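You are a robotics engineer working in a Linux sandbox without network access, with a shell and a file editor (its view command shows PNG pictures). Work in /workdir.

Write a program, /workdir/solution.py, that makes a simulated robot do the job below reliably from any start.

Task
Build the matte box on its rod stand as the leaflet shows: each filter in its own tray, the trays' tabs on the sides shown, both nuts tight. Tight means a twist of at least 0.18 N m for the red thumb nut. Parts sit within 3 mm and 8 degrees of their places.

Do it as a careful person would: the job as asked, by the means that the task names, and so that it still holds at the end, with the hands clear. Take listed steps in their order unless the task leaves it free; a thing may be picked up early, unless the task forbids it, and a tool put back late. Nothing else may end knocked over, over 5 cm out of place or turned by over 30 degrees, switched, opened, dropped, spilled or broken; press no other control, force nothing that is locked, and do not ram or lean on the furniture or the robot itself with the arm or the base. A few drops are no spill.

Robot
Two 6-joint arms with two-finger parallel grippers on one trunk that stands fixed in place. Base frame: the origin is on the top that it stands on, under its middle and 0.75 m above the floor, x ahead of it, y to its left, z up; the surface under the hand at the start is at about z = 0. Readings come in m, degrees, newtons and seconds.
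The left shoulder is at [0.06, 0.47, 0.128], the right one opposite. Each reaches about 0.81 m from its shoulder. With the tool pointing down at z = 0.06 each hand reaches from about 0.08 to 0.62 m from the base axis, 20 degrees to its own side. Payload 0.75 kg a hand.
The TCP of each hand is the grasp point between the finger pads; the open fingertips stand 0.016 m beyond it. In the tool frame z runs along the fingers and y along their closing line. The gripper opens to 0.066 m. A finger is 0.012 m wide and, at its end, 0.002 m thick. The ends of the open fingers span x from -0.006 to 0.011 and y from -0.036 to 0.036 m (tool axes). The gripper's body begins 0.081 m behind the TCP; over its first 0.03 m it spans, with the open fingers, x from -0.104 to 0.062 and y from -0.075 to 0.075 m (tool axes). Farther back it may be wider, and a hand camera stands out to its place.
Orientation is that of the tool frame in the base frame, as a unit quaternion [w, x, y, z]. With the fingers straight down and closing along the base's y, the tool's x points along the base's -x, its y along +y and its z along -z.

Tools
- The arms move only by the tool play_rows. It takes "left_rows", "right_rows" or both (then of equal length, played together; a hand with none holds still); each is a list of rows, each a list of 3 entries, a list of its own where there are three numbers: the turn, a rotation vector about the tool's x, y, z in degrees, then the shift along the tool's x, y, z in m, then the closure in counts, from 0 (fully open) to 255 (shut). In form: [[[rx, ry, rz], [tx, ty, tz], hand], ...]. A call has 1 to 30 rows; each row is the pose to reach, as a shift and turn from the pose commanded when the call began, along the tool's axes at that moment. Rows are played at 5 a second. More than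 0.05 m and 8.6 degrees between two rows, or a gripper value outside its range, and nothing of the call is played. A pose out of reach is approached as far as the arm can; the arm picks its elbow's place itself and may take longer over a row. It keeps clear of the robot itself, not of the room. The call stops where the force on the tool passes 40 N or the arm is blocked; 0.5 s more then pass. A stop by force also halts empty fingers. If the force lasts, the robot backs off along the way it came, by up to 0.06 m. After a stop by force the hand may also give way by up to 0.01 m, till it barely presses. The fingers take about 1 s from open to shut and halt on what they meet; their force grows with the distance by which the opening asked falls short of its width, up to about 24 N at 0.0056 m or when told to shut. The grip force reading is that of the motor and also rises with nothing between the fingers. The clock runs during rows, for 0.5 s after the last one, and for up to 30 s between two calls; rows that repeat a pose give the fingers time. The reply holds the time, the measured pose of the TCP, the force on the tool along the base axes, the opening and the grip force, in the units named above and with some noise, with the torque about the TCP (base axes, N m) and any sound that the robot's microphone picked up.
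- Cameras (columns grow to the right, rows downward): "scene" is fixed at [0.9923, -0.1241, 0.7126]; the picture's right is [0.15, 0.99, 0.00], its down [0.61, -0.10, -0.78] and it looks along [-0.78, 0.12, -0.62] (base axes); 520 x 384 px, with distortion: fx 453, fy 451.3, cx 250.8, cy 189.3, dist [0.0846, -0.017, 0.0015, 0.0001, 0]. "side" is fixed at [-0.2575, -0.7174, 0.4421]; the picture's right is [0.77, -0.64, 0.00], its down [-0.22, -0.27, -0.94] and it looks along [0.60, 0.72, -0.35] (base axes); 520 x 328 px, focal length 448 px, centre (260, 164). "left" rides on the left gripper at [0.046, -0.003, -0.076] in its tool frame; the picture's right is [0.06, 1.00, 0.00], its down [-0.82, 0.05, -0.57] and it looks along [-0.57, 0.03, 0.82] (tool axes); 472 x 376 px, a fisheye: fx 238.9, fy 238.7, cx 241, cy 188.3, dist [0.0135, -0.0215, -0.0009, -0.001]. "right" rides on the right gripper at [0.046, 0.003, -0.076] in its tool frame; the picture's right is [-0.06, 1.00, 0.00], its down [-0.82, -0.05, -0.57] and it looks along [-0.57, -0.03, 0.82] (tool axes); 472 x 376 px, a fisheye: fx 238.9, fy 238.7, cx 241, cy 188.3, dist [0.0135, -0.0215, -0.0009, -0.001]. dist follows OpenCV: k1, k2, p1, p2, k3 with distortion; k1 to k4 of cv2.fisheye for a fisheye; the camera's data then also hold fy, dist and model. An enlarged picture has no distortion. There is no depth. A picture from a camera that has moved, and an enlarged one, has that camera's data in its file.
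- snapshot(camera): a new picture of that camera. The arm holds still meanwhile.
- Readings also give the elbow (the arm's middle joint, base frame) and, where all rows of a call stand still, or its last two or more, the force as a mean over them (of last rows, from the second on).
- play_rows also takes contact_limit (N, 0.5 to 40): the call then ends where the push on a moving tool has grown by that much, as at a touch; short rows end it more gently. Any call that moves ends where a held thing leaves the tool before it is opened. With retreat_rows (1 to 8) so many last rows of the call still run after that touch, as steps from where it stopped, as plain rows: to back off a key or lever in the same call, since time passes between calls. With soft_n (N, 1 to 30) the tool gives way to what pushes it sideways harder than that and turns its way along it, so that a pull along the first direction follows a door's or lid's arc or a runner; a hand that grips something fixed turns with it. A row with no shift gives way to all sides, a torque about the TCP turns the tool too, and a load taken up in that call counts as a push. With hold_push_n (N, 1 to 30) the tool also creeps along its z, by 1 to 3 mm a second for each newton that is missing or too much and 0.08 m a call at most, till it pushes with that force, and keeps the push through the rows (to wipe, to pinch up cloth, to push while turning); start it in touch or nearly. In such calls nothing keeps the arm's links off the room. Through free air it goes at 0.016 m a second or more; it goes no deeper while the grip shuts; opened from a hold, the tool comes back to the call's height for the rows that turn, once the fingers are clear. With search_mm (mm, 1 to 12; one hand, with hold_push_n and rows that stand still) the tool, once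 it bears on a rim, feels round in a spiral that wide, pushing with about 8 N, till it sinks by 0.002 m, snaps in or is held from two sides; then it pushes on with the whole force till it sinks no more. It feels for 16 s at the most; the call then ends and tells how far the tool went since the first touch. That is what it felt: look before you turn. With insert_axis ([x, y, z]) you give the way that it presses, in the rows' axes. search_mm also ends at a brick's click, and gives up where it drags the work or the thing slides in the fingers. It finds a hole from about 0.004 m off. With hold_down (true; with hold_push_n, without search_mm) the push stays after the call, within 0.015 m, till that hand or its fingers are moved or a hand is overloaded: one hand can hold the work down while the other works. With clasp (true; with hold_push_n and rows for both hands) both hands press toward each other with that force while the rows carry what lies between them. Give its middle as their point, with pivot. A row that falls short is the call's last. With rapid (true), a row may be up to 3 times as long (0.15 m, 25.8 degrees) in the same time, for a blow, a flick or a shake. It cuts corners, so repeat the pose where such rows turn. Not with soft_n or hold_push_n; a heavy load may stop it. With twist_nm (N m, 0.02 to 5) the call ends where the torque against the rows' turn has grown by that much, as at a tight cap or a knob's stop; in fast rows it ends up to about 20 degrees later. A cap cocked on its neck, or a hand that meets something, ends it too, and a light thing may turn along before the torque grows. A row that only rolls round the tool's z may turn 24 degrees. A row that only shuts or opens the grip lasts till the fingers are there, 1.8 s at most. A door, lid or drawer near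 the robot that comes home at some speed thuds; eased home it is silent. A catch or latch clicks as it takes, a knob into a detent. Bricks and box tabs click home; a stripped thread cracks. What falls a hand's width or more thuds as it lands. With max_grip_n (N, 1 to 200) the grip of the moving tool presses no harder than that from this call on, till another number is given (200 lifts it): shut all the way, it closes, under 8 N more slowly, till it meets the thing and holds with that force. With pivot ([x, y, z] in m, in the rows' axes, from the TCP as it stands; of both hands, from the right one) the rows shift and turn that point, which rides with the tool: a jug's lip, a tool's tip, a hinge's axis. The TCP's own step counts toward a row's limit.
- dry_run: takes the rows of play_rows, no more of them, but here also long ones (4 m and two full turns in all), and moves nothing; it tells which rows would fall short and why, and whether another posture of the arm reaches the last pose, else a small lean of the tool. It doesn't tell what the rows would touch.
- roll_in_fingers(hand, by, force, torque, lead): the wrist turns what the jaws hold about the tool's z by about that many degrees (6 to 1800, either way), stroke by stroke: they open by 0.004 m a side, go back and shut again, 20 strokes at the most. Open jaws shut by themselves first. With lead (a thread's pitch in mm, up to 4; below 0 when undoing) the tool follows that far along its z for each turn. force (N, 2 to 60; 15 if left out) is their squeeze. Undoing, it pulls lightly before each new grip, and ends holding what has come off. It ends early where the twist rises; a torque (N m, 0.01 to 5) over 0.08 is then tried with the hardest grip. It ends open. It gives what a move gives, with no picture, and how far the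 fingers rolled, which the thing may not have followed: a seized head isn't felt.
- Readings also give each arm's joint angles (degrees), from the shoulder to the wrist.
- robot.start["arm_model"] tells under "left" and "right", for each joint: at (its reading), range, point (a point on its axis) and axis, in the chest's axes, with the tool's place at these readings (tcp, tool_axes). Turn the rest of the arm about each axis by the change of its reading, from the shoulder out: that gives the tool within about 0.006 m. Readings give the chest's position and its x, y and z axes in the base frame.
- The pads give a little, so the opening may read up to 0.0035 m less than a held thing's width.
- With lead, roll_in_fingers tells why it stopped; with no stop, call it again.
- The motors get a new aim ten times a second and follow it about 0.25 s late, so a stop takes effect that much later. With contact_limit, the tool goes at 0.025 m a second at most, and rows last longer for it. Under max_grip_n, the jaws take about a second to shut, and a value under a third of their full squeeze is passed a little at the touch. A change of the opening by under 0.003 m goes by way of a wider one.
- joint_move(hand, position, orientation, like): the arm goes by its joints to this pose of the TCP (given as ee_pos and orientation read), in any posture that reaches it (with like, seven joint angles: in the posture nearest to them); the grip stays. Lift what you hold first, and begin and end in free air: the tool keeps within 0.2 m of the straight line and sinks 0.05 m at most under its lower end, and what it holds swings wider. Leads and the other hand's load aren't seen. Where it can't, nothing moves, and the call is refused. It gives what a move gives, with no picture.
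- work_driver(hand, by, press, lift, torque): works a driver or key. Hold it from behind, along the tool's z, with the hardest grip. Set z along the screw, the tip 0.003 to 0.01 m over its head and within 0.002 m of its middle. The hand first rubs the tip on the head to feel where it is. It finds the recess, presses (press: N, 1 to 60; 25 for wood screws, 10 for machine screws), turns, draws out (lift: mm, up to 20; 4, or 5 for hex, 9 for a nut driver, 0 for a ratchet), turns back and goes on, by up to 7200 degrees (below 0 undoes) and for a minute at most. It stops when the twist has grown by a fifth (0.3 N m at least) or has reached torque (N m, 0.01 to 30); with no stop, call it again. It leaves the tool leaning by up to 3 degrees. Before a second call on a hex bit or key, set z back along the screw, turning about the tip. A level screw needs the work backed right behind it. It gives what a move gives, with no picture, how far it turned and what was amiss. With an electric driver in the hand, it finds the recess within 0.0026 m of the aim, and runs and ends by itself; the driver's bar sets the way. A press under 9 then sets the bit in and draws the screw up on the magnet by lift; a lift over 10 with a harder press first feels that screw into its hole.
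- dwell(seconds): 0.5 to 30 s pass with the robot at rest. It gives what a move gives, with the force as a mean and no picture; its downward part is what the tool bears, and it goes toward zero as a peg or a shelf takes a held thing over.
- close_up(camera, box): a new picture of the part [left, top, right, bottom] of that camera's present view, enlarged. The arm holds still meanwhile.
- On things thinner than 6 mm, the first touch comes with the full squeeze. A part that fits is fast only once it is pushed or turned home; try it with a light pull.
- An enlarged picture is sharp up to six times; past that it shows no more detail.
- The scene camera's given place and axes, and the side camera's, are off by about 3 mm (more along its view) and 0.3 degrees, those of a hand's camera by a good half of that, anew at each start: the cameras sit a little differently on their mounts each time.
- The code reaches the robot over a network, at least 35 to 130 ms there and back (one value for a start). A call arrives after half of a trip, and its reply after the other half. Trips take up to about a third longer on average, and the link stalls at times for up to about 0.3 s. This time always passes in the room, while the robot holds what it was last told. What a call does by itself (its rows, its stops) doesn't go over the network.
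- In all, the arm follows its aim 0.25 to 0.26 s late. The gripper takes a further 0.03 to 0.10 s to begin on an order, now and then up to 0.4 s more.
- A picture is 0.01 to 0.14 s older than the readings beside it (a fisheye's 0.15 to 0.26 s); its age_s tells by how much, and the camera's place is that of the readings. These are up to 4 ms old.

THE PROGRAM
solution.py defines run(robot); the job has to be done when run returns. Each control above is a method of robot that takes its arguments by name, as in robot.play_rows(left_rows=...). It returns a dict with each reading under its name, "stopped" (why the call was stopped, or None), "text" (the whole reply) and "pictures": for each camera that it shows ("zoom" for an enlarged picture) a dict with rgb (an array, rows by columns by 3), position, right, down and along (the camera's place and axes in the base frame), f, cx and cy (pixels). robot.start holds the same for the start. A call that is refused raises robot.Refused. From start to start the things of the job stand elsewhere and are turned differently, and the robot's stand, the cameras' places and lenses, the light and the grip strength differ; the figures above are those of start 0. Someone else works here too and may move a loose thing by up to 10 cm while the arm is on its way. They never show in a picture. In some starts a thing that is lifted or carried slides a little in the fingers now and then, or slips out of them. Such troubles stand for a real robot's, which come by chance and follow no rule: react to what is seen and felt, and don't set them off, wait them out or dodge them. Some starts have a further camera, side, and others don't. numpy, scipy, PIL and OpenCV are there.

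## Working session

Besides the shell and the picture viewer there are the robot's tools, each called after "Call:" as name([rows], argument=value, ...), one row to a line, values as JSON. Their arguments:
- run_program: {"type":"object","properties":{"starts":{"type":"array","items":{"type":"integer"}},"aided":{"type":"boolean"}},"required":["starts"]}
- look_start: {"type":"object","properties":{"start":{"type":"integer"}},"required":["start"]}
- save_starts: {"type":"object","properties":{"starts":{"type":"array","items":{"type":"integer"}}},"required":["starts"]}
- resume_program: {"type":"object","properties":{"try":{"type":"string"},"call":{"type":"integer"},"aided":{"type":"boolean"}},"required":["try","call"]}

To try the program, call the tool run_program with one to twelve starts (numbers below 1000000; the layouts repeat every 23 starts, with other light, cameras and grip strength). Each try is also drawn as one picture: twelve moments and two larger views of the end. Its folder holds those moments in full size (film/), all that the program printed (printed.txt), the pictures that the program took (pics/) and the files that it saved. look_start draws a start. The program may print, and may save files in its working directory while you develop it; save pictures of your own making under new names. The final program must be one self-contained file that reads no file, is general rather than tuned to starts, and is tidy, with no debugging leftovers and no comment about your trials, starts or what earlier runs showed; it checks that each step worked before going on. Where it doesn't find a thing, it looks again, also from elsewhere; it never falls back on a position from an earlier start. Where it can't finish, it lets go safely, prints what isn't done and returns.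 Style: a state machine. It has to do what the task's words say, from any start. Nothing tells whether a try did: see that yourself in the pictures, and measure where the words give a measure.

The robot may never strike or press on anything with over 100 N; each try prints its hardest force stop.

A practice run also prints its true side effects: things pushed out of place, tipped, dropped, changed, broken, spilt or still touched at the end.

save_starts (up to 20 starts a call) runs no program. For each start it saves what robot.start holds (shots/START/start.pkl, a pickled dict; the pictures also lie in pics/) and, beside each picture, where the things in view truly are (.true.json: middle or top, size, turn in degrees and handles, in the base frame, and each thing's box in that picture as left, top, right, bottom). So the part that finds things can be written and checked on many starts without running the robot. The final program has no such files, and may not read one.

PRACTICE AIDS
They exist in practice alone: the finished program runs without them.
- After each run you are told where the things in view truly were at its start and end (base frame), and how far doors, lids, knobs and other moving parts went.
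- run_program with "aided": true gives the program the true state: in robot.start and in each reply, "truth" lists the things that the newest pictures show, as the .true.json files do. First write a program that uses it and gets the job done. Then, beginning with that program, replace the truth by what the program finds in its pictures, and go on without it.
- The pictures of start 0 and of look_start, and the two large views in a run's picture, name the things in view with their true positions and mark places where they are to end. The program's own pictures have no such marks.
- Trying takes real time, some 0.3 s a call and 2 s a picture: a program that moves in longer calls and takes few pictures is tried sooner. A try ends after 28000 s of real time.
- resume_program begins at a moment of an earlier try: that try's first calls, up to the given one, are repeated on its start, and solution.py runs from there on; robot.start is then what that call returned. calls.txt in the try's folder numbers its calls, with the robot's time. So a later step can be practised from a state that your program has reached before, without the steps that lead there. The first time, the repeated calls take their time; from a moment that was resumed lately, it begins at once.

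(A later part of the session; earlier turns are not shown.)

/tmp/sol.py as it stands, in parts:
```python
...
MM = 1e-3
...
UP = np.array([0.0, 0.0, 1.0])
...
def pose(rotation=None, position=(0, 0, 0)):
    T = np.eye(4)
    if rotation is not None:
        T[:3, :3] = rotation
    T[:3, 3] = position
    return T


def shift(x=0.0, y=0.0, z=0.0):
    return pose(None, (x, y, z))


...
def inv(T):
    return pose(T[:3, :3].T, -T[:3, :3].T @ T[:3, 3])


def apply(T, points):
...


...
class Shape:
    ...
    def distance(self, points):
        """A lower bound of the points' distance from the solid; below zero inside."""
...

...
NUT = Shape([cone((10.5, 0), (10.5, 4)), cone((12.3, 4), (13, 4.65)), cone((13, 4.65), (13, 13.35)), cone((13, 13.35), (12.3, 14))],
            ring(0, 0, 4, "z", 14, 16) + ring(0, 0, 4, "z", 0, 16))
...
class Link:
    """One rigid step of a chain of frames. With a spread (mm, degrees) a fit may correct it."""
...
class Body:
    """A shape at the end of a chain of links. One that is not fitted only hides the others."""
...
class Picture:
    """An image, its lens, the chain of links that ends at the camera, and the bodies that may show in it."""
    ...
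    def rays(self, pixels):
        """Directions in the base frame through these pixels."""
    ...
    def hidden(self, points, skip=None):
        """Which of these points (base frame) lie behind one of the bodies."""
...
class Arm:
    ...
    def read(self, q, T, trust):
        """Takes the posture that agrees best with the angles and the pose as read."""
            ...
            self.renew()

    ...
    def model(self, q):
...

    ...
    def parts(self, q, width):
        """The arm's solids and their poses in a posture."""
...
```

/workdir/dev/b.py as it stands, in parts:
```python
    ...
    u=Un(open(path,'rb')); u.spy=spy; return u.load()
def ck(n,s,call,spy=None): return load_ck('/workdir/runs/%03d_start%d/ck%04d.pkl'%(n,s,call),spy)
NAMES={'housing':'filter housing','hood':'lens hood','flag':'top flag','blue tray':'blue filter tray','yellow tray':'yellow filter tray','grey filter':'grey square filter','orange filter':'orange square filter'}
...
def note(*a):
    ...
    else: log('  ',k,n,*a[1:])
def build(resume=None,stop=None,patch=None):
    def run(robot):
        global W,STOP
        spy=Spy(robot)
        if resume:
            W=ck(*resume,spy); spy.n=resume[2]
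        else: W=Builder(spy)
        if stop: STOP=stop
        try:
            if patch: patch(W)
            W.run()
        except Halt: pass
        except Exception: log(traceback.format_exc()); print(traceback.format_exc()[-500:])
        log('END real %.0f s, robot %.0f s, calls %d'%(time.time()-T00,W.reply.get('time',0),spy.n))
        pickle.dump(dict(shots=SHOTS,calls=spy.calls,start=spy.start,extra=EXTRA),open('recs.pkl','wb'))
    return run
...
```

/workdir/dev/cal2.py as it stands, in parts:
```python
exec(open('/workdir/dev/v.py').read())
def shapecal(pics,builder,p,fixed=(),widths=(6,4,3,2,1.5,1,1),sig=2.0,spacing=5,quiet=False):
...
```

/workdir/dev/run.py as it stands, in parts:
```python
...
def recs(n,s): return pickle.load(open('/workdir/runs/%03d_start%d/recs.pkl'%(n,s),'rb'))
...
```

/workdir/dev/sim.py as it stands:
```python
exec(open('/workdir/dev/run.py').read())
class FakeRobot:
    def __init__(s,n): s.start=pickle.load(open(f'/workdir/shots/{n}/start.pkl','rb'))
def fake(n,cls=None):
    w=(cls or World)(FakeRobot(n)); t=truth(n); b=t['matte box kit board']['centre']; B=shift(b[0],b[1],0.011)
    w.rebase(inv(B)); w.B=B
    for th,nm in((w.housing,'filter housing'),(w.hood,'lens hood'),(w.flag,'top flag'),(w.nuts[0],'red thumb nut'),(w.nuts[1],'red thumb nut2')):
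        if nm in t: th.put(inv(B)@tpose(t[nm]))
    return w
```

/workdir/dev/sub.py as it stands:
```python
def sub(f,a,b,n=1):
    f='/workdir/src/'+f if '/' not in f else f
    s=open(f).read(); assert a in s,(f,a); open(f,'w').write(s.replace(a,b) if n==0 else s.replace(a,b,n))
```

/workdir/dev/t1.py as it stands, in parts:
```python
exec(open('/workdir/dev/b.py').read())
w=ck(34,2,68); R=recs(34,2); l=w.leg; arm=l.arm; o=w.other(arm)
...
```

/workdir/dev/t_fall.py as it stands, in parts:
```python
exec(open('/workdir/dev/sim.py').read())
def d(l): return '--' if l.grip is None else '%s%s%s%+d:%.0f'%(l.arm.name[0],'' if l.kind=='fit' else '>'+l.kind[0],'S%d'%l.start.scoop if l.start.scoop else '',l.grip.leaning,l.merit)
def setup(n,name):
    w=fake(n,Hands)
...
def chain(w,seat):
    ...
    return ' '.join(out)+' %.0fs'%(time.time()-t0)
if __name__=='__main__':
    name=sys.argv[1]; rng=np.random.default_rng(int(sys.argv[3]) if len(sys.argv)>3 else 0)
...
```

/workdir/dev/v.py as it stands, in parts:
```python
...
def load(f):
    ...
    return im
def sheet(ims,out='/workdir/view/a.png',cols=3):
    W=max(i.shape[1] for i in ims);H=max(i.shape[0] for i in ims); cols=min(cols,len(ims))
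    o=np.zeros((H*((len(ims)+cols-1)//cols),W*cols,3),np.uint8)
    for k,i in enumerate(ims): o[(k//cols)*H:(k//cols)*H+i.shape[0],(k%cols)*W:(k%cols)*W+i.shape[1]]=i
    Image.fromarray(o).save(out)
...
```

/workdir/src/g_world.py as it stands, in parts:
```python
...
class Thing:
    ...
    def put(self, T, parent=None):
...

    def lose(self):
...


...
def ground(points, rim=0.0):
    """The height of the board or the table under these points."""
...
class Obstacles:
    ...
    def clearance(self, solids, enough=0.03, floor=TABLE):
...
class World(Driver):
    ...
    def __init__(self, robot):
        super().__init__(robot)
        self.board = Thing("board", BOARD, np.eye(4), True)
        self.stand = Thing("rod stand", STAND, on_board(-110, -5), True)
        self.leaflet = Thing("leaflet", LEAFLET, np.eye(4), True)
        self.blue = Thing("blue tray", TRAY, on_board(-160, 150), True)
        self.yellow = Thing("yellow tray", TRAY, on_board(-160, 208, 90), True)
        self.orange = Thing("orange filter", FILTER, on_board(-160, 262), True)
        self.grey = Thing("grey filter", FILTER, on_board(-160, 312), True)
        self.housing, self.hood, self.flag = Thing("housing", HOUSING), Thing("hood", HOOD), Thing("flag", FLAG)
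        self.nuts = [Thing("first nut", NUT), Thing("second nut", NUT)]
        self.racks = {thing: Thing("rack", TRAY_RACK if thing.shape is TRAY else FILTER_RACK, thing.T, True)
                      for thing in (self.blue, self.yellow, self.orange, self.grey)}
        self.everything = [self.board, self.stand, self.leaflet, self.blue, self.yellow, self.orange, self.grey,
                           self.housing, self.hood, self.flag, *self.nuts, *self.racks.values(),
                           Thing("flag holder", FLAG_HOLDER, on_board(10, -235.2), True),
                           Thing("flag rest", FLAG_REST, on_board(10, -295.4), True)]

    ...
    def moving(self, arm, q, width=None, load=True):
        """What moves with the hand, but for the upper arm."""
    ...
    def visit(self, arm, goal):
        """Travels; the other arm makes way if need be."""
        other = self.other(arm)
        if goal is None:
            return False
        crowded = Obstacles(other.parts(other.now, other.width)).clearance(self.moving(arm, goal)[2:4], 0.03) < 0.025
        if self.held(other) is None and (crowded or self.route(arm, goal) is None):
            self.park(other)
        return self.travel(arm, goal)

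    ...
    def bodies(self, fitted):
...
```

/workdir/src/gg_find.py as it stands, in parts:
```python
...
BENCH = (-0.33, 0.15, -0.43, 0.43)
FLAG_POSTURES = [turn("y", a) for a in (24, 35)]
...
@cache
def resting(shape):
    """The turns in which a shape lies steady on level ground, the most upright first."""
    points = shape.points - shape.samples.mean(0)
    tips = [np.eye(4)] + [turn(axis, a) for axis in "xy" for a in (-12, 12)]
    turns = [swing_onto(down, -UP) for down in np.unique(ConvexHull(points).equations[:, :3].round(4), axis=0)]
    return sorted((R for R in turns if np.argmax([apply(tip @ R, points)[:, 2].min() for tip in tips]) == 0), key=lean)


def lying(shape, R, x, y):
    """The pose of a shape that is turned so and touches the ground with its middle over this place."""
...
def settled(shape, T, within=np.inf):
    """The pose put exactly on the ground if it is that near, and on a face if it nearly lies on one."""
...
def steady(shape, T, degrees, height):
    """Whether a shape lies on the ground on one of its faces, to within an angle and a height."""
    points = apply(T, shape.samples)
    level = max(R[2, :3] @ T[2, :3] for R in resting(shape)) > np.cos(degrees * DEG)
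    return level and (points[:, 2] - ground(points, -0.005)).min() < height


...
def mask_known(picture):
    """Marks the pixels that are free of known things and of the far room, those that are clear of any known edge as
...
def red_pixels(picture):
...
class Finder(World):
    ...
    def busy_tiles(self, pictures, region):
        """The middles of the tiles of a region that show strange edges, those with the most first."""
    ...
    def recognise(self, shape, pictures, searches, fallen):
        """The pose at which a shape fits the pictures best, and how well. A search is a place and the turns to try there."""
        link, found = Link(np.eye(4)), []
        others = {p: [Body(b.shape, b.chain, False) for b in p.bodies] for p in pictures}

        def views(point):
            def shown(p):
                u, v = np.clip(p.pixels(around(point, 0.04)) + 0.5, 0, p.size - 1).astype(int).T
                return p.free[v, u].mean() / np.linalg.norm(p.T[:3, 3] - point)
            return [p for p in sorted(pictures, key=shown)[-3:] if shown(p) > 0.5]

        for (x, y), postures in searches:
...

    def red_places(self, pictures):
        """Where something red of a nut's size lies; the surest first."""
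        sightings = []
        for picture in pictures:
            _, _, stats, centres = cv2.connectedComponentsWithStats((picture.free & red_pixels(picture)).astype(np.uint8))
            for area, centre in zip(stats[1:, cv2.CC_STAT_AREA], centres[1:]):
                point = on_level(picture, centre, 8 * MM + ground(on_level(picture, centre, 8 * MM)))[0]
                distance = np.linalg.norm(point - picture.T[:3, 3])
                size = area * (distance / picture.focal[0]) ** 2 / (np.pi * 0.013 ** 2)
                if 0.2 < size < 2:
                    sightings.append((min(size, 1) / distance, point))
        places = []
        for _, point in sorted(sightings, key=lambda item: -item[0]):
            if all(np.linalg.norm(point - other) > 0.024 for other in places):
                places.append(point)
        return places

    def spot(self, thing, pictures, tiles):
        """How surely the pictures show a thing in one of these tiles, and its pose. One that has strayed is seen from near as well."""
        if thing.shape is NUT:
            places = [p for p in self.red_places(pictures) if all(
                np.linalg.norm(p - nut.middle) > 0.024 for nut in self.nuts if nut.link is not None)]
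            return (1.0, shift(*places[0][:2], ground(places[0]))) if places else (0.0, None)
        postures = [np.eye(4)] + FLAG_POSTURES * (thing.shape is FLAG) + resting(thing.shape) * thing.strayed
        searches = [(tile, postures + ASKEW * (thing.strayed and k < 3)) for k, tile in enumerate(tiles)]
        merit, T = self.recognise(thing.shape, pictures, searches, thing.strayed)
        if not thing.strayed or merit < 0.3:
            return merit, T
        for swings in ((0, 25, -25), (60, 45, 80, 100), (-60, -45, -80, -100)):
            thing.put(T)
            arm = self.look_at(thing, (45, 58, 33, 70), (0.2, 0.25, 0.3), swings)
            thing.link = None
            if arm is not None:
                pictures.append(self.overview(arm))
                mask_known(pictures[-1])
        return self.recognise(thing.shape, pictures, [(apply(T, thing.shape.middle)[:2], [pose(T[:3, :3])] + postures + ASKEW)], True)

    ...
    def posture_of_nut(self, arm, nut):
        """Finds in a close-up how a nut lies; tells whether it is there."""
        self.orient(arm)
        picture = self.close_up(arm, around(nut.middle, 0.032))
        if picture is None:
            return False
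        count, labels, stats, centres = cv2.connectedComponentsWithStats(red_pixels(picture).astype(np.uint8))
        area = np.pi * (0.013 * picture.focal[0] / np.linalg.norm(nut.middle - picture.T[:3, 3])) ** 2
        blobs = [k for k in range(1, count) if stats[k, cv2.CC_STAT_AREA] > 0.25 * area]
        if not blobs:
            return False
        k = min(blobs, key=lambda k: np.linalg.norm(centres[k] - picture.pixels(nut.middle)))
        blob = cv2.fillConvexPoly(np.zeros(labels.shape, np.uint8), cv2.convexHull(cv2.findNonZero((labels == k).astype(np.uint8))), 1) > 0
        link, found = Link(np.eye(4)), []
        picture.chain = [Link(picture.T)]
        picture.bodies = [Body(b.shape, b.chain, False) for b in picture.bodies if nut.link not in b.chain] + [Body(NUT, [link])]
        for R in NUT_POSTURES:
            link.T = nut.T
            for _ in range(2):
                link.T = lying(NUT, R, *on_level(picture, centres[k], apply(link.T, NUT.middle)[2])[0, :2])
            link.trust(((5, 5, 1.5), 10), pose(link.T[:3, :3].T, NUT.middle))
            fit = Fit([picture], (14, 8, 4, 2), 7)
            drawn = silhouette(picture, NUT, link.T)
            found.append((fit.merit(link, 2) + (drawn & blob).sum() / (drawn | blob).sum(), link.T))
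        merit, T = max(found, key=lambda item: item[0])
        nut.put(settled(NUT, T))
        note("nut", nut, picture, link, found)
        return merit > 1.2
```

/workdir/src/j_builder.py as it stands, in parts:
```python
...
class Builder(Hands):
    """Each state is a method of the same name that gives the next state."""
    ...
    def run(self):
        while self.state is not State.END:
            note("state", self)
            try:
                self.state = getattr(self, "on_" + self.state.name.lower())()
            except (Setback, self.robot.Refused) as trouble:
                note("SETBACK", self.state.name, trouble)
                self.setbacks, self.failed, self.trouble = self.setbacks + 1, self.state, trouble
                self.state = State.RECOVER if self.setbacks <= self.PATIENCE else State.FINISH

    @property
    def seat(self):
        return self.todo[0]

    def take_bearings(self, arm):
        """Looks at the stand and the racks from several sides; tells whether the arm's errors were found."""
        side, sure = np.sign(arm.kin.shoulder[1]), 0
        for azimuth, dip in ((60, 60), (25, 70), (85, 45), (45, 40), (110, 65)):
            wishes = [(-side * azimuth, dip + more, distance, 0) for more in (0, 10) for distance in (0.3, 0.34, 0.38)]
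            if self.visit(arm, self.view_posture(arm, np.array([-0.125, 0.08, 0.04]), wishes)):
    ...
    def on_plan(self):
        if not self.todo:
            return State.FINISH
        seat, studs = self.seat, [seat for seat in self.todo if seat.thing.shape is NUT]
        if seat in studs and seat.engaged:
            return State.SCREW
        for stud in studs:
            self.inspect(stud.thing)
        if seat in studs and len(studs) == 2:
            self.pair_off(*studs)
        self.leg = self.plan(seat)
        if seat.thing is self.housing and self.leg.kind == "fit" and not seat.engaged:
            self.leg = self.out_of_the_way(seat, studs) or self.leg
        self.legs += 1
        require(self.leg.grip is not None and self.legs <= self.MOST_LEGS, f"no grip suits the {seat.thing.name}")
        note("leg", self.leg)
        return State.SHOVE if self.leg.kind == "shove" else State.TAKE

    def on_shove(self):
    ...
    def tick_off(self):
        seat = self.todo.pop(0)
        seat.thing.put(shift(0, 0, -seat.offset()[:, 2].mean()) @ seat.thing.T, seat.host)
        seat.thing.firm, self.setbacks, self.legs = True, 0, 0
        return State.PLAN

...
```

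```bash
cd /workdir && cat > /tmp/e9.py <<'E'
exec(open('/workdir/dev/sub.py').read())
sub('g_world.py',".clearance(self.moving(arm, goal)[2:4], 0.03) < 0.025",".clearance(self.moving(arm, goal), 0.06, -1) < 0.055")
f='gg_find.py'
sub(f,'''def resting(shape):
    """The turns in which a shape lies steady on level ground, the most upright first."""''','''def resting(shape, margin=12):
    """The turns in which a shape stays on level ground when that is tipped by this angle, the most upright first."""''')
sub(f,"for a in (-12, 12)]\n    turns","for a in (-margin, margin)]\n    turns")
sub(f,"level = max(R[2, :3] @ T[2, :3] for R in resting(shape)) >","level = max(R[2, :3] @ T[2, :3] for R in resting(shape, 2)) >")
sub(f,"+ resting(thing.shape) * thing.strayed","+ resting(thing.shape, 2) * thing.strayed")
s=open('/workdir/src/'+f).read()
a=s.index("    def red_places("); b=s.index("        postures = [np.eye(4)] + FLAG_POSTURES")
s=s[:a]+'''    def red_places(self, pictures, anywhere):
        """Where something red of a nut's size lies on the ground, or else on anything; the surest first."""
        sightings, distances = [], np.arange(0.05, 0.75, MM)
        for picture in pictures:
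            _, _, stats, centres = cv2.connectedComponentsWithStats((red_pixels(picture) & (picture.free | anywhere)).astype(np.uint8))
            for area, centre in zip(stats[1:, cv2.CC_STAT_AREA], centres[1:]):
                sizes = area * (distances / picture.focal[0]) ** 2 / (np.pi * 0.013 ** 2)
                if sizes[-1] > 0.2:
                    feet = picture.T[:3, 3] + picture.rays(centre) * distances[:, None] - 8 * MM * UP
                    borne = feet[:, 2] < ground(feet)
                    for thing in self.things if anywhere else ():
                        borne |= (thing is not self.leaflet) & (thing.shape.distance(apply(inv(thing.T), feet)) < 0)
                    sightings += [(min(sizes[k], 1) / distances[k], feet[k]) for k in np.flatnonzero(borne[1:] > borne[:-1])
                                  if 0.2 < sizes[k] < 2 and feet[k, 0] < BENCH[1] + 0.05 and not picture.hidden(feet[k:k + 1] + 8 * MM * UP)[0]]
        known = [nut.middle for nut in self.nuts if nut.link is not None]
        places = [(sum(other * np.exp(-(np.linalg.norm(near - foot) / 0.01) ** 2) for other, near in sightings) + weight, foot)
                  for weight, foot in sightings if all(np.linalg.norm(foot + 8 * MM * UP - middle) > 0.024 for middle in known)]
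        return [foot for _, foot in sorted(places, key=lambda item: -item[0])]

    def spot(self, thing, pictures, tiles):
        """How surely the pictures show a thing in one of these tiles, and its pose. One that has strayed is seen from near as well."""
        if thing.shape is NUT:
            places = self.red_places(pictures, thing.strayed)
            return (1.0, shift(*places[0])) if places else (0.0, None)
'''+s[b:]
open('/workdir/src/'+f,'w').write(s)
sub(f,'''        link, found = Link(np.eye(4)), []
        picture.chain =''','''        link, found, points = Link(np.eye(4)), [], apply(nut.T, NUT.points)
        perch = (points[:, 2] - ground(points)).min()
        perch = shift(0, 0, perch if perch > 4 * MM else 0)
        picture.chain =''')
sub(f,"link.T = lying(NUT, R, *on_level","link.T = perch @ lying(NUT, R, *on_level")
sub(f,"nut.put(settled(NUT, T))","nut.put(perch @ settled(NUT, T))")
f='j_builder.py'
sub(f,'''                note("SETBACK", self.state.name, trouble)
''','''                note("SETBACK", self.state.name, trouble)
                self.report(f"setback in {self.state.name}: {trouble}")
''')
sub(f,'''    @property
    def seat(self):''','''    def report(self, words):
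        print(f"{self.reply['time']:5.0f} s  {words}")

    @property
    def seat(self):''')
sub(f,'''        note("leg", self.leg)
''','''        note("leg", self.leg)
        self.report(f"{self.leg.thing.name}: {self.leg.kind} with the {self.leg.arm.name} hand")
''')
sub(f,'''        seat = self.todo.pop(0)
''','''        seat = self.todo.pop(0)
        self.report(f"{seat.thing.name}: in its place")
''')
sub('/workdir/dev/b.py',"def build(resume=None,stop=None,patch=None):\n","def build(resume=None,stop=None,patch=None):\n    Builder.report=lambda w,words:None\n")
E
python3 /tmp/e9.py; cat > dev/t_red.py <<'E'
exec(open('/workdir/dev/sim.py').read())
def pics_of(w,sh,ks):
    pics=[]
    for k in ks:
        d=sh[k]; arm=getattr(w,d['arm']); arm.base,arm.offsets=d['base'],d['offsets']
        B=[Body(t.shape,t.chain,t.firm) for t in w.things]+[Body(shape,[Link(d['tool']@inv(arm.model(d['q']))@T)],False) for shape,T in arm.parts(d['q'],d['width'])]+[Body(shape,[Link(T)],False) for shape,T in w.trunk]
        pics.append(Picture(d['data'],[Link(d['tool'],(1.5,.3)),Link(d['mount'])],B))
    return pics
def first_scan(sh):
    ks=[k for k,s in enumerate(sh) if s['tag']=='scan']; return [k for i,k in enumerate(ks) if k-ks[0]==i][:7]
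if sys.argv[1]=='lost':
    w=fake(2,Hands); sh=recs(34,2)['shots']; ks=[k for k,s in enumerate(sh) if s['tag']=='scan' and 'first nut' not in s['things'] and 'housing' in s['things'] and k>30]
    for t in w.everything:
        if t.name!='rack' and t.name in sh[ks[0]]['things']: t.put(sh[ks[0]]['things'][t.name][1])
    w.nuts[0].lose()
    for m in (3,6,12):
        pics=pics_of(w,sh,ks[:m]); [mask_known(p) for p in pics]; t0=time.time(); print([(p/MM).round().tolist() for p in w.red_places(pics,True)][:7],time.time()-t0)
else:
    for n,s in eval(sys.argv[1]):
        w=fake(s%23,Hands); sh=recs(n,s)['shots']; true={t:t.middle for t in [w.housing,w.hood,w.flag]+w.nuts if t.link is not None}
        for t in [w.housing,w.hood,w.flag]+w.nuts: t.link=None
        pics=pics_of(w,sh,first_scan(sh)); out=[]
        for t in ([w.housing,w.hood,w.flag] if len(sys.argv)>2 else [])+w.nuts:
            m,T=w.spot(t,pics,w.busy_tiles(pics,BENCH)[:10])
            if T is not None:
                t.put(T); [p.bodies.append(Body(t.shape,t.chain,False)) for p in pics]
            out.append('%s %.2f %s'%(t.name[:4],m,T is not None and round(min(np.linalg.norm((t.middle-v)[:2]) for u,v in true.items() if u.shape is t.shape)/MM)))
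        print(n,s,len(pics),out,flush=True)
E
(timeout 200 python3 dev/t_red.py lost; timeout 100 python3 dev/t_red.py "[(34,22),(34,2),(34,16),(34,1)]") > /tmp/f0.txt 2>&1 &
timeout 200 python3 dev/t_red.py "[(31,5),(31,14),(31,8),(31,11),(32,57),(32,65),(32,55),(32,49)]" > /tmp/f1.txt 2>&1; wait; cat /tmp/f0.txt /tmp/f1.txt
```

```text
[[-114.0, -75.0, 11.0], [-113.0, -73.0, 11.0], [-115.0, -78.0, 11.0], [-134.0, 5.0, 90.0]] 0.07152342796325684
[[-115.0, -74.0, 11.0], [-114.0, -75.0, 11.0], [-113.0, -74.0, 11.0], [-113.0, -73.0, 11.0], [-115.0, -78.0, 11.0], [-134.0, 5.0, 90.0]] 0.06989049911499023
[[-114.0, -75.0, 11.0], [-115.0, -74.0, 11.0], [-114.0, -75.0, 11.0], [-113.0, -74.0, 11.0], [-116.0, -73.0, 11.0], [-113.0, -73.0, 11.0], [-115.0, -78.0, 11.0]] 0.1874401569366455
34 22 5 ['firs 1.00 2', 'seco 1.00 1']
34 2 4 ['firs 1.00 2', 'seco 1.00 1']
34 16 5 ['firs 1.00 2', 'seco 1.00 2']
34 1 7 ['firs 1.00 1', 'seco 1.00 3']
31 5 4 ['firs 1.00 2', 'seco 1.00 1']
31 14 5 ['firs 1.00 2', 'seco 1.00 2']
31 8 4 ['firs 1.00 3', 'seco 1.00 8']
31 11 4 ['firs 1.00 0', 'seco 1.00 6']
32 57 4 ['firs 1.00 0', 'seco 1.00 6']
32 65 7 ['firs 1.00 1', 'seco 1.00 2']
32 55 4 ['firs 1.00 1', 'seco 1.00 2']
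32 49 4 ['firs 1.00 2', 'seco 1.00 2']
```

```bash
cd /workdir && cat > dev/t1.py <<'E'
__name__='x'
exec(open('/workdir/dev/t_fall.py').read())
for n,p in((2,(-114,-75,10.7)),(0,(-114,-75,10.7)),(0,(-110,40,46))):
    w,seat=setup(n,'first nut'); seat.thing.put(shift(*np.array(p)*MM)); print(chain(w,seat))
E
timeout 100 python3 dev/t1.py; python3 build.py; cp -r src old/src_0035; cp solution.py old/sol_0035.py; python3 -c "
import pickle,solution
class R: start=pickle.load(open('shots/3/start.pkl','rb'))
b=solution.Builder(R()); b.report('x')"; rm -rf __pycache__; grep -n "^ *pass$" solution.py
```

```text
r+15:14 0s
r+0:13 1s
l+15:12 1s
2686 lines
    0 s  x
```

Call:
run_program(starts=[52,53,56,59])

```text
start 52: the program ran to its end; ended at 1434 s after 656 calls; force stops 0; side effects: none; picture: runs/035_start52/film.png
truly, at the start (base frame, m): filter housing middle [0.446, 0.27, 0.064], turned -13.0 degrees; blue filter tray middle [0.256, 0.08, 0.076], turned -90.0 degrees; yellow filter tray middle [0.234, 0.138, 0.076], turned 90.0 degrees; grey square filter middle [0.245, 0.242, 0.061], turned -90.0 degrees; orange square filter middle [0.245, 0.192, 0.061], turned -90.0 degrees; lens hood middle [0.201, -0.318, 0.072], turned 109.0 degrees; top flag middle [0.397, -0.274, 0.019], turned -175.0 degrees; red thumb nut middle [0.288, -0.215, 0.018], turned 142.0 degrees; red thumb nut middle [0.129, -0.167, 0.007], turned 12.0 degrees; rod stand middle [0.295, -0.075, 0.042], turned -90.0 degrees; matte box kit board middle [0.405, -0.07, 0.024], turned -90.0 degrees; matte box leaflet middle [0.566, -0.07, 0.144], turned -90.0 degrees
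truly, at the end (base frame, m): filter housing middle [0.294, -0.057, 0.104], turned -90.0 degrees; blue filter tray middle [0.304, -0.075, 0.122], turned -90.0 degrees; yellow filter tray middle [0.283, -0.09, 0.122], turned 90.0 degrees; grey square filter middle [0.293, -0.075, 0.113], turned -90.0 degrees; orange square filter middle [0.293, -0.09, 0.113], turned 90.0 degrees; lens hood middle [0.294, -0.13, 0.118], turned -90.0 degrees; top flag middle [0.294, -0.171, 0.185], turned -90.0 degrees; red thumb nut middle [0.322, -0.025, 0.064], turned 12.0 degrees; red thumb nut middle [0.266, -0.025, 0.064], turned -71.0 degrees
   74 s  housing: rest with the left hand
  112 s  housing: fit with the right hand
  185 s  housing: in its place
  185 s  first nut: fit with the right hand
  522 s  first nut: in its place
  522 s  second nut: fit with the right hand
  835 s  second nut: in its place
  835 s  blue tray: fit with the right hand
  906 s  blue tray: in its place
  906 s  grey filter: pass with the left hand
 1019 s  grey filter: in its place
 1019 s  yellow tray: fit with the left hand
 1122 s  yellow tray: in its place
 1122 s  orange filter: pass with the left hand
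 1242 s  orange filter: in its place
 1242 s  hood: fit with the right hand
 1309 s  hood: in its place
 1309 s  flag: fit with the right hand
 1420 s  flag: in its place
The matte box is built.

start 53: the program ran to its end; ended at 1324 s after 590 calls; force stops 0; side effects: none; picture: runs/035_start53/film.png
truly, at the start (base frame, m): filter housing middle [0.338, 0.185, 0.064], turned 0.0 degrees; blue filter tray middle [0.206, 0.13, 0.076], turned -90.0 degrees; yellow filter tray middle [0.184, 0.188, 0.076], turned 90.0 degrees; grey square filter middle [0.195, 0.292, 0.061], turned -90.0 degrees; orange square filter middle [0.195, 0.242, 0.061], turned -90.0 degrees; lens hood middle [0.16, -0.246, 0.072], turned 48.0 degrees; top flag middle [0.318, -0.294, 0.035], turned -4.0 degrees; red thumb nut middle [0.329, 0.013, 0.018], turned -67.0 degrees; red thumb nut middle [0.377, -0.185, 0.018], turned -165.0 degrees; rod stand middle [0.245, -0.025, 0.042], turned -90.0 degrees; matte box kit board middle [0.355, -0.02, 0.024], turned -90.0 degrees; matte box leaflet middle [0.516, -0.02, 0.144], turned -90.0 degrees
truly, at the end (base frame, m): filter housing middle [0.244, -0.006, 0.104], turned -89.0 degrees; blue filter tray middle [0.256, -0.025, 0.122], turned -90.0 degrees; yellow filter tray middle [0.233, -0.04, 0.122], turned 91.0 degrees; grey square filter middle [0.245, -0.025, 0.113], turned -90.0 degrees; orange square filter middle [0.244, -0.04, 0.113], turned 91.0 degrees; lens hood middle [0.244, -0.08, 0.118], turned -89.0 degrees; top flag middle [0.245, -0.121, 0.185], turned -89.0 degrees; red thumb nut middle [0.217, 0.025, 0.064], turned 11.0 degrees; red thumb nut middle [0.273, 0.025, 0.064],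 turned 175.0 degrees
   72 s  housing: fit with the left hand
  136 s  housing: in its place
  136 s  first nut: fit with the right hand
  477 s  first nut: in its place
  477 s  second nut: fit with the left hand
  788 s  second nut: in its place
  788 s  blue tray: fit with the left hand
  859 s  blue tray: in its place
  859 s  grey filter: pass with the left hand
  958 s  grey filter: in its place
  958 s  yellow tray: fit with the left hand
 1033 s  yellow tray: in its place
 1033 s  orange filter: pass with the left hand
 1157 s  orange filter: in its place
 1157 s  hood: fit with the right hand
 1223 s  hood: in its place
 1223 s  flag: fit with the right hand
 1239 s  flag: fit with the right hand
 1310 s  flag: in its place
The matte box is built.

start 56: the program ran to its end; ended at 1369 s after 591 calls; force stops 0; side effects: none; picture: runs/035_start56/film.png
truly, at the start (base frame, m): filter housing middle [0.378, 0.267, 0.064], turned -83.0 degrees; blue filter tray middle [0.256, 0.08, 0.076], turned -90.0 degrees; yellow filter tray middle [0.234, 0.138, 0.076], turned 90.0 degrees; grey square filter middle [0.245, 0.242, 0.061], turned -90.0 degrees; orange square filter middle [0.245, 0.192, 0.061], turned -90.0 degrees; lens hood middle [0.21, -0.297, 0.072], turned -112.0 degrees; top flag middle [0.422, -0.44, 0.012], turned -30.0 degrees; red thumb nut middle [0.198, -0.01, 0.018], turned -109.0 degrees; red thumb nut middle [0.392, -0.08, 0.018], turned 39.0 degrees; rod stand middle [0.295, -0.075, 0.042], turned -90.0 degrees; matte box kit board middle [0.405, -0.07, 0.024], turned -90.0 degrees; matte box leaflet middle [0.566, -0.07, 0.144], turned -90.0 degrees
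truly, at the end (base frame, m): filter housing middle [0.294, -0.057, 0.104], turned -92.0 degrees; blue filter tray middle [0.305, -0.075, 0.122], turned -92.0 degrees; yellow filter tray middle [0.282, -0.09, 0.122], turned 89.0 degrees; grey square filter middle [0.294, -0.075, 0.113], turned -92.0 degrees; orange square filter middle [0.292, -0.094, 0.113], turned 84.0 degrees; lens hood middle [0.21, -0.297, 0.072], turned -112.0 degrees; top flag middle [0.422, -0.442, 0.011], turned -29.0 degrees; red thumb nut middle [0.266, -0.025, 0.064], turned 92.0 degrees; red thumb nut middle [0.322, -0.025, 0.064], turned 11.0 degrees
   72 s  housing: rest with the left hand
  109 s  housing: fit with the right hand
  181 s  housing: in its place
  181 s  first nut: fit with the left hand
  590 s  first nut: in its place
  590 s  second nut: fit with the left hand
  940 s  second nut: in its place
  940 s  blue tray: fit with the right hand
 1015 s  blue tray: in its place
 1015 s  grey filter: pass with the left hand
 1124 s  grey filter: in its place
 1124 s  yellow tray: fit with the left hand
 1222 s  yellow tray: in its place
 1222 s  orange filter: pass with the left hand
 1353 s  setback in CHECK: the orange filter isn't in its guides
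 1353 s  setback in PLAN: no grip suits the orange filter
 1353 s  setback in PLAN: no grip suits the orange filter
 1353 s  setback in PLAN: no grip suits the orange filter
 1353 s  setback in PLAN: no grip suits the orange filter
 1353 s  setback in PLAN: no grip suits the orange filter
 1353 s  setback in PLAN: no grip suits the orange filter
 1353 s  setback in PLAN: no grip suits the orange filter
 1353 s  setback in PLAN: no grip suits the orange filter
 1353 s  setback in PLAN: no grip suits the orange filter
Stopped: no grip suits the orange filter. Not done: orange filter, hood, flag.

start 59: the program ran to its end; ended at 1639 s after 759 calls; force stops 0; side effects: none; picture: runs/035_start59/film.png
truly, at the start (base frame, m): filter housing middle [0.423, 0.247, 0.064], turned 73.0 degrees; blue filter tray middle [0.256, 0.08, 0.076], turned -90.0 degrees; yellow filter tray middle [0.234, 0.138, 0.076], turned 90.0 degrees; grey square filter middle [0.245, 0.242, 0.061], turned -90.0 degrees; orange square filter middle [0.245, 0.192, 0.061], turned -90.0 degrees; lens hood middle [0.156, -0.313, 0.072], turned -158.0 degrees; top flag middle [0.375, -0.422, 0.021], turned 23.0 degrees; red thumb nut middle [0.388, 0.129, 0.018], turned -16.0 degrees; red thumb nut middle [0.427, 0.075, 0.018], turned 160.0 degrees; rod stand middle [0.295, -0.075, 0.042], turned -90.0 degrees; matte box kit board middle [0.405, -0.07, 0.024], turned -90.0 degrees; matte box leaflet middle [0.566, -0.07, 0.144], turned -90.0 degrees
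truly, at the end (base frame, m): filter housing middle [0.295, -0.058, 0.104], turned -90.0 degrees; blue filter tray middle [0.306, -0.076, 0.122], turned -90.0 degrees; yellow filter tray middle [0.284, -0.09, 0.122], turned 91.0 degrees; grey square filter middle [0.295, -0.076, 0.113], turned -90.0 degrees; orange square filter middle [0.294, -0.094, 0.113], turned 86.0 degrees; lens hood middle [0.294, -0.132, 0.118], turned -90.0 degrees; top flag middle [0.294, -0.172, 0.185], turned -90.0 degrees; red thumb nut middle [0.267, -0.025, 0.064], turned 38.0 degrees; red thumb nut middle [0.323, -0.025, 0.064], turned 125.0 degrees
   66 s  housing: rest with the left hand
  110 s  housing: fit with the right hand
  186 s  housing: in its place
  186 s  first nut: fit with the left hand
  561 s  first nut: in its place
  561 s  second nut: fit with the left hand
  893 s  second nut: in its place
  893 s  blue tray: fit with the right hand
  962 s  blue tray: in its place
  962 s  grey filter: pass with the left hand
 1069 s  grey filter: in its place
 1069 s  yellow tray: fit with the left hand
 1306 s  yellow tray: in its place
 1306 s  orange filter: pass with the left hand
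 1474 s  orange filter: in its place
 1474 s  hood: fit with the right hand
 1543 s  hood: in its place
 1543 s  flag: fit with the right hand
 1626 s  flag: in its place
The matte box is built.
```

```bash
cd /workdir; for s in 56 59; do echo == $s; tail -n +1 runs/035_start$s/calls.txt | awk -v s=$s '{print}' | grep -n "" | tail -n $([ $s = 56 ] && echo 75 || echo 150) | head -n 85 | cut -c1-110 | cut -d: -f2- | paste -sd'|' | sed 's/  */ /g' | cut -c1-3500; ls runs/035_start$s/pics | tail -n 3; done
```

```text
== 56
517 1256.8 s play_rows|518 1259.4 s play_rows|519 1263.7 s play_rows|520 1263.8 s snapshot|521 1264.0 s snapshot|522 1265.0 s close_up|523 1265.1 s close_up|524 1268.7 s play_rows|525 1270.1 s play_rows|526 1271.7 s play_rows|527 1273.9 s play_rows|528 1275.5 s play_rows|529 1277.1 s play_rows|530 1279.1 s play_rows|531 1280.2 s joint_move|532 1285.8 s play_rows|533 1287.7 s play_rows|534 1288.5 s joint_move|535 1294.3 s play_rows|536 1294.4 s snapshot|537 1294.6 s snapshot|538 1295.2 s close_up|539 1295.3 s close_up|540 1295.4 s close_up|541 1295.5 s close_up|542 1299.0 s play_rows|543 1299.1 s snapshot|544 1299.5 s snapshot|545 1300.2 s close_up|546 1300.3 s close_up|547 1300.4 s close_up|548 1300.5 s close_up|549 1304.1 s play_rows|550 1306.7 s play_rows|551 1309.3 s play_rows|552 1311.7 s play_rows|553 1318.3 s play_rows|554 1318.4 s snapshot|555 1318.8 s snapshot|556 1319.7 s close_up|557 1319.8 s close_up|558 1319.9 s close_up|559 1322.5 s play_rows|560 1325.2 s play_rows|561 1325.2 s snapshot|562 1325.6 s snapshot|563 1326.5 s close_up|564 1326.5 s close_up|565 1326.7 s close_up|566 1326.9 s close_up|567 1330.4 s play_rows|568 1333.0 s play_rows|569 1335.7 s play_rows|570 1338.0 s play_rows|571 1338.1 s snapshot|572 1338.4 s snapshot|573 1339.2 s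 close_up|574 1339.3 s close_up|575 1339.4 s close_up|576 1342.5 s play_rows|577 1344.3 s play_rows|578 1346.1 s play_rows|579 1347.9 s play_rows|580 1349.3 s play_rows|581 1350.7 s play_rows|582 1352.7 s play_rows|583 1352.8 s snapshot|584 1353.1 s snapshot|585 1353.8 s close_up|586 1353.9 s close_up|587 1354.0 s close_up|588 1354.1 s close_up|589 1363.2 s play_rows|590 1364.0 s joint_move|591 1368.5 s play_rows
643_zoom.png
644_zoom.json
644_zoom.png
== 59
610 1380.8 s close_up|611 1384.3 s play_rows|612 1384.4 s snapshot|613 1384.8 s snapshot|614 1385.5 s close_up|615 1385.6 s close_up|616 1385.7 s close_up|617 1385.8 s close_up|618 1390.0 s play_rows|619 1392.6 s play_rows|620 1395.0 s play_rows|621 1401.6 s play_rows|622 1401.7 s snapshot|623 1402.0 s snapshot|624 1402.5 s close_up|625 1402.6 s close_up|626 1402.7 s close_up|627 1405.5 s play_rows|628 1408.2 s play_rows|629 1408.2 s snapshot|630 1408.7 s snapshot|631 1409.6 s close_up|632 1409.7 s close_up|633 1409.8 s close_up|634 1409.9 s close_up|635 1413.7 s play_rows|636 1416.3 s play_rows|637 1418.9 s play_rows|638 1421.3 s play_rows|639 1428.0 s play_rows|640 1434.6 s play_rows|641 1436.0 s play_rows|642 1438.6 s play_rows|643 1438.7 s snapshot|644 1439.0 s snapshot|645 1440.0 s close_up|646 1440.0 s close_up|647 1440.2 s close_up|648 1440.2 s close_up|649 1445.2 s play_rows|650 1447.8 s play_rows|651 1450.3 s play_rows|652 1452.7 s play_rows|653 1459.4 s play_rows|654 1459.5 s snapshot|655 1459.8 s snapshot|656 1460.7 s close_up|657 1460.8 s close_up|658 1460.9 s close_up|659 1464.1 s play_rows|660 1465.9 s play_rows|661 1467.7 s play_rows|662 1469.5 s play_rows|663 1470.9 s play_rows|664 1472.3 s play_rows|665 1474.2 s play_rows|666 1474.3 s snapshot|667 1474.7 s snapshot|668 1475.5 s close_up|669 1475.7 s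 close_up|670 1475.8 s close_up|671 1475.9 s close_up|672 1478.7 s play_rows|673 1479.6 s joint_move|674 1482.8 s play_rows|675 1482.9 s snapshot|676 1484.0 s close_up|677 1486.3 s play_rows|678 1487.7 s play_rows|679 1489.1 s play_rows|680 1491.1 s play_rows|681 1492.7 s play_rows|682 1494.7 s play_rows|683 1499.1 s play_rows|684 1503.1 s play_rows|685 1508.0 s play_rows|686 1508.1 s snapshot|687 1508.4 s snapshot|688 1509.0 s close_up|689 1509.1 s close_up|690 1509.2 s close_up|691 1513.3 s play_rows|692 1513.4 s snapshot|693 1513.7 s snapshot|694 1514.4 s close_up
815_zoom.png
816_zoom.json
816_zoom.png
```

```bash
cd /workdir && cat runs/035_start56/pics/644_zoom.json | head -c 500; echo; cat > dev/zooms.py <<'E'
exec(open('/workdir/dev/v.py').read())
def zooms(n,s,calls,out='/workdir/view/a.png',cols=6,size=250):
    d='/workdir/runs/%03d_start%d'%(n,s); cs=[int(l.split()[0]) for l in open(d+'/calls.txt') if l.strip().endswith('close_up')]
    fs=sorted(glob.glob(d+'/pics/*_zoom.png')); assert len(cs)==len(fs),(len(cs),len(fs)); ims=[]
    for c,f in zip(cs,fs):
        if c in calls:
            im=(255*(np.array(Image.open(f).convert('RGB'))/255.)**.75).astype(np.uint8); im=cv2.resize(im,(size,size),interpolation=cv2.INTER_AREA)
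            cv2.putText(im,str(c),(3,12),cv2.FONT_HERSHEY_SIMPLEX,0.45,(255,255,255),1,cv2.LINE_AA); ims.append(im)
    sheet(ims,out,cols)
if __name__=='__main__': zooms(int(sys.argv[1]),int(sys.argv[2]),eval(sys.argv[3]),*sys.argv[4:5])
E
python3 dev/zooms.py 35 56 "range(536,590)"; python3 dev/zooms.py 35 59 "range(600,672)" view/b.png
```

```text
{"position": [0.2977, 0.1243, 0.2877], "right": [0.9926, 0.0415, -0.1136], "down": [0.12, -0.2176, 0.9687], "along": [0.0155, -0.9751, -0.221], "f": 1263.2, "cx": 552.7, "cy": 622.4, "age_s": 0.168}
```

View /workdir/view/a.png

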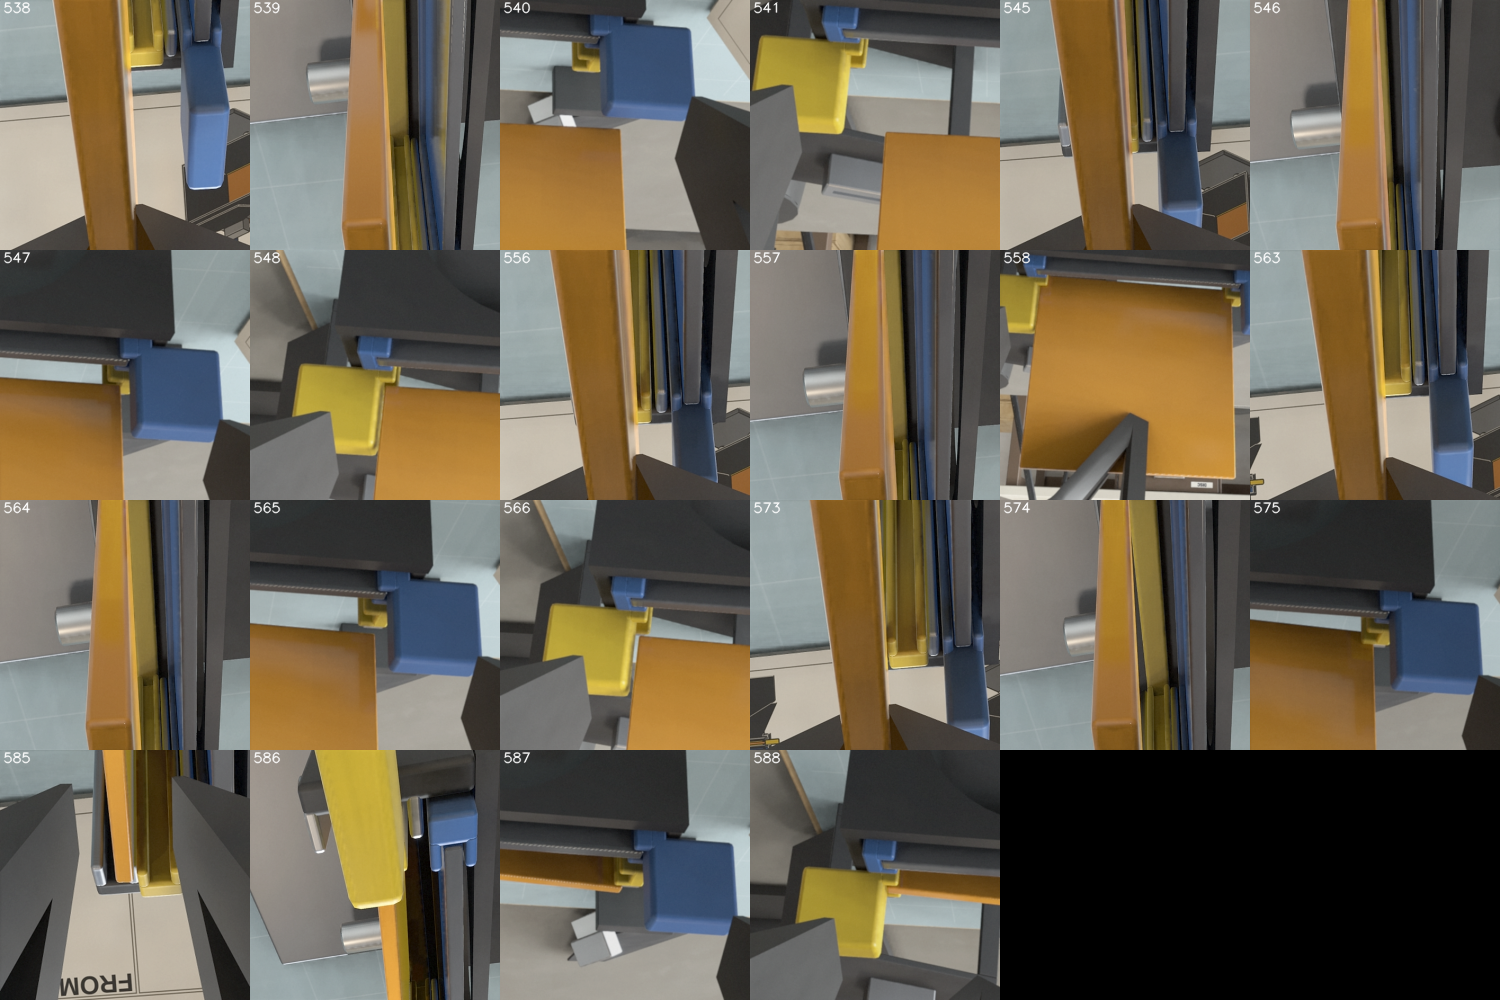

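View /workdir/view/b.png

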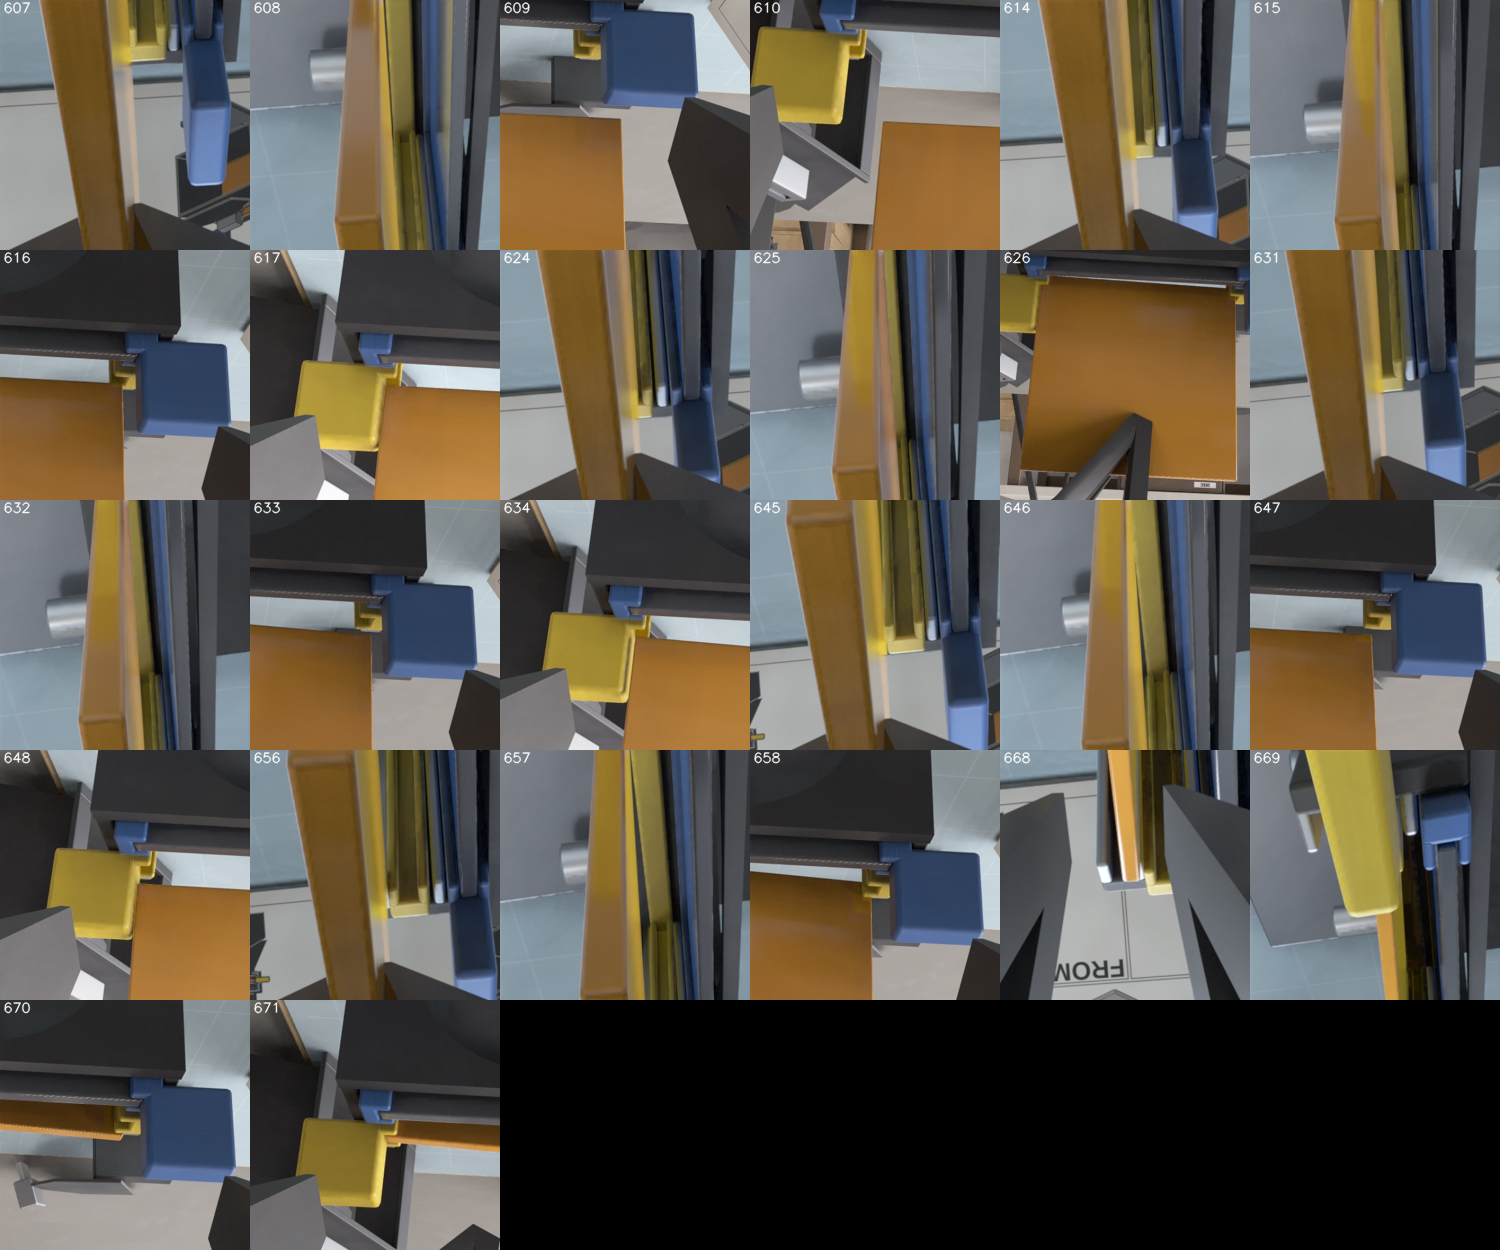

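Call:
save_starts(starts=[56,59])

```text
shots/56: start.pkl, pics/000_scene.true.json, pics/000_right.true.json, pics/000_left.true.json, pics/000_side.true.json
shots/59: start.pkl, pics/000_scene.true.json, pics/000_right.true.json, pics/000_left.true.json, pics/000_side.true.json
```

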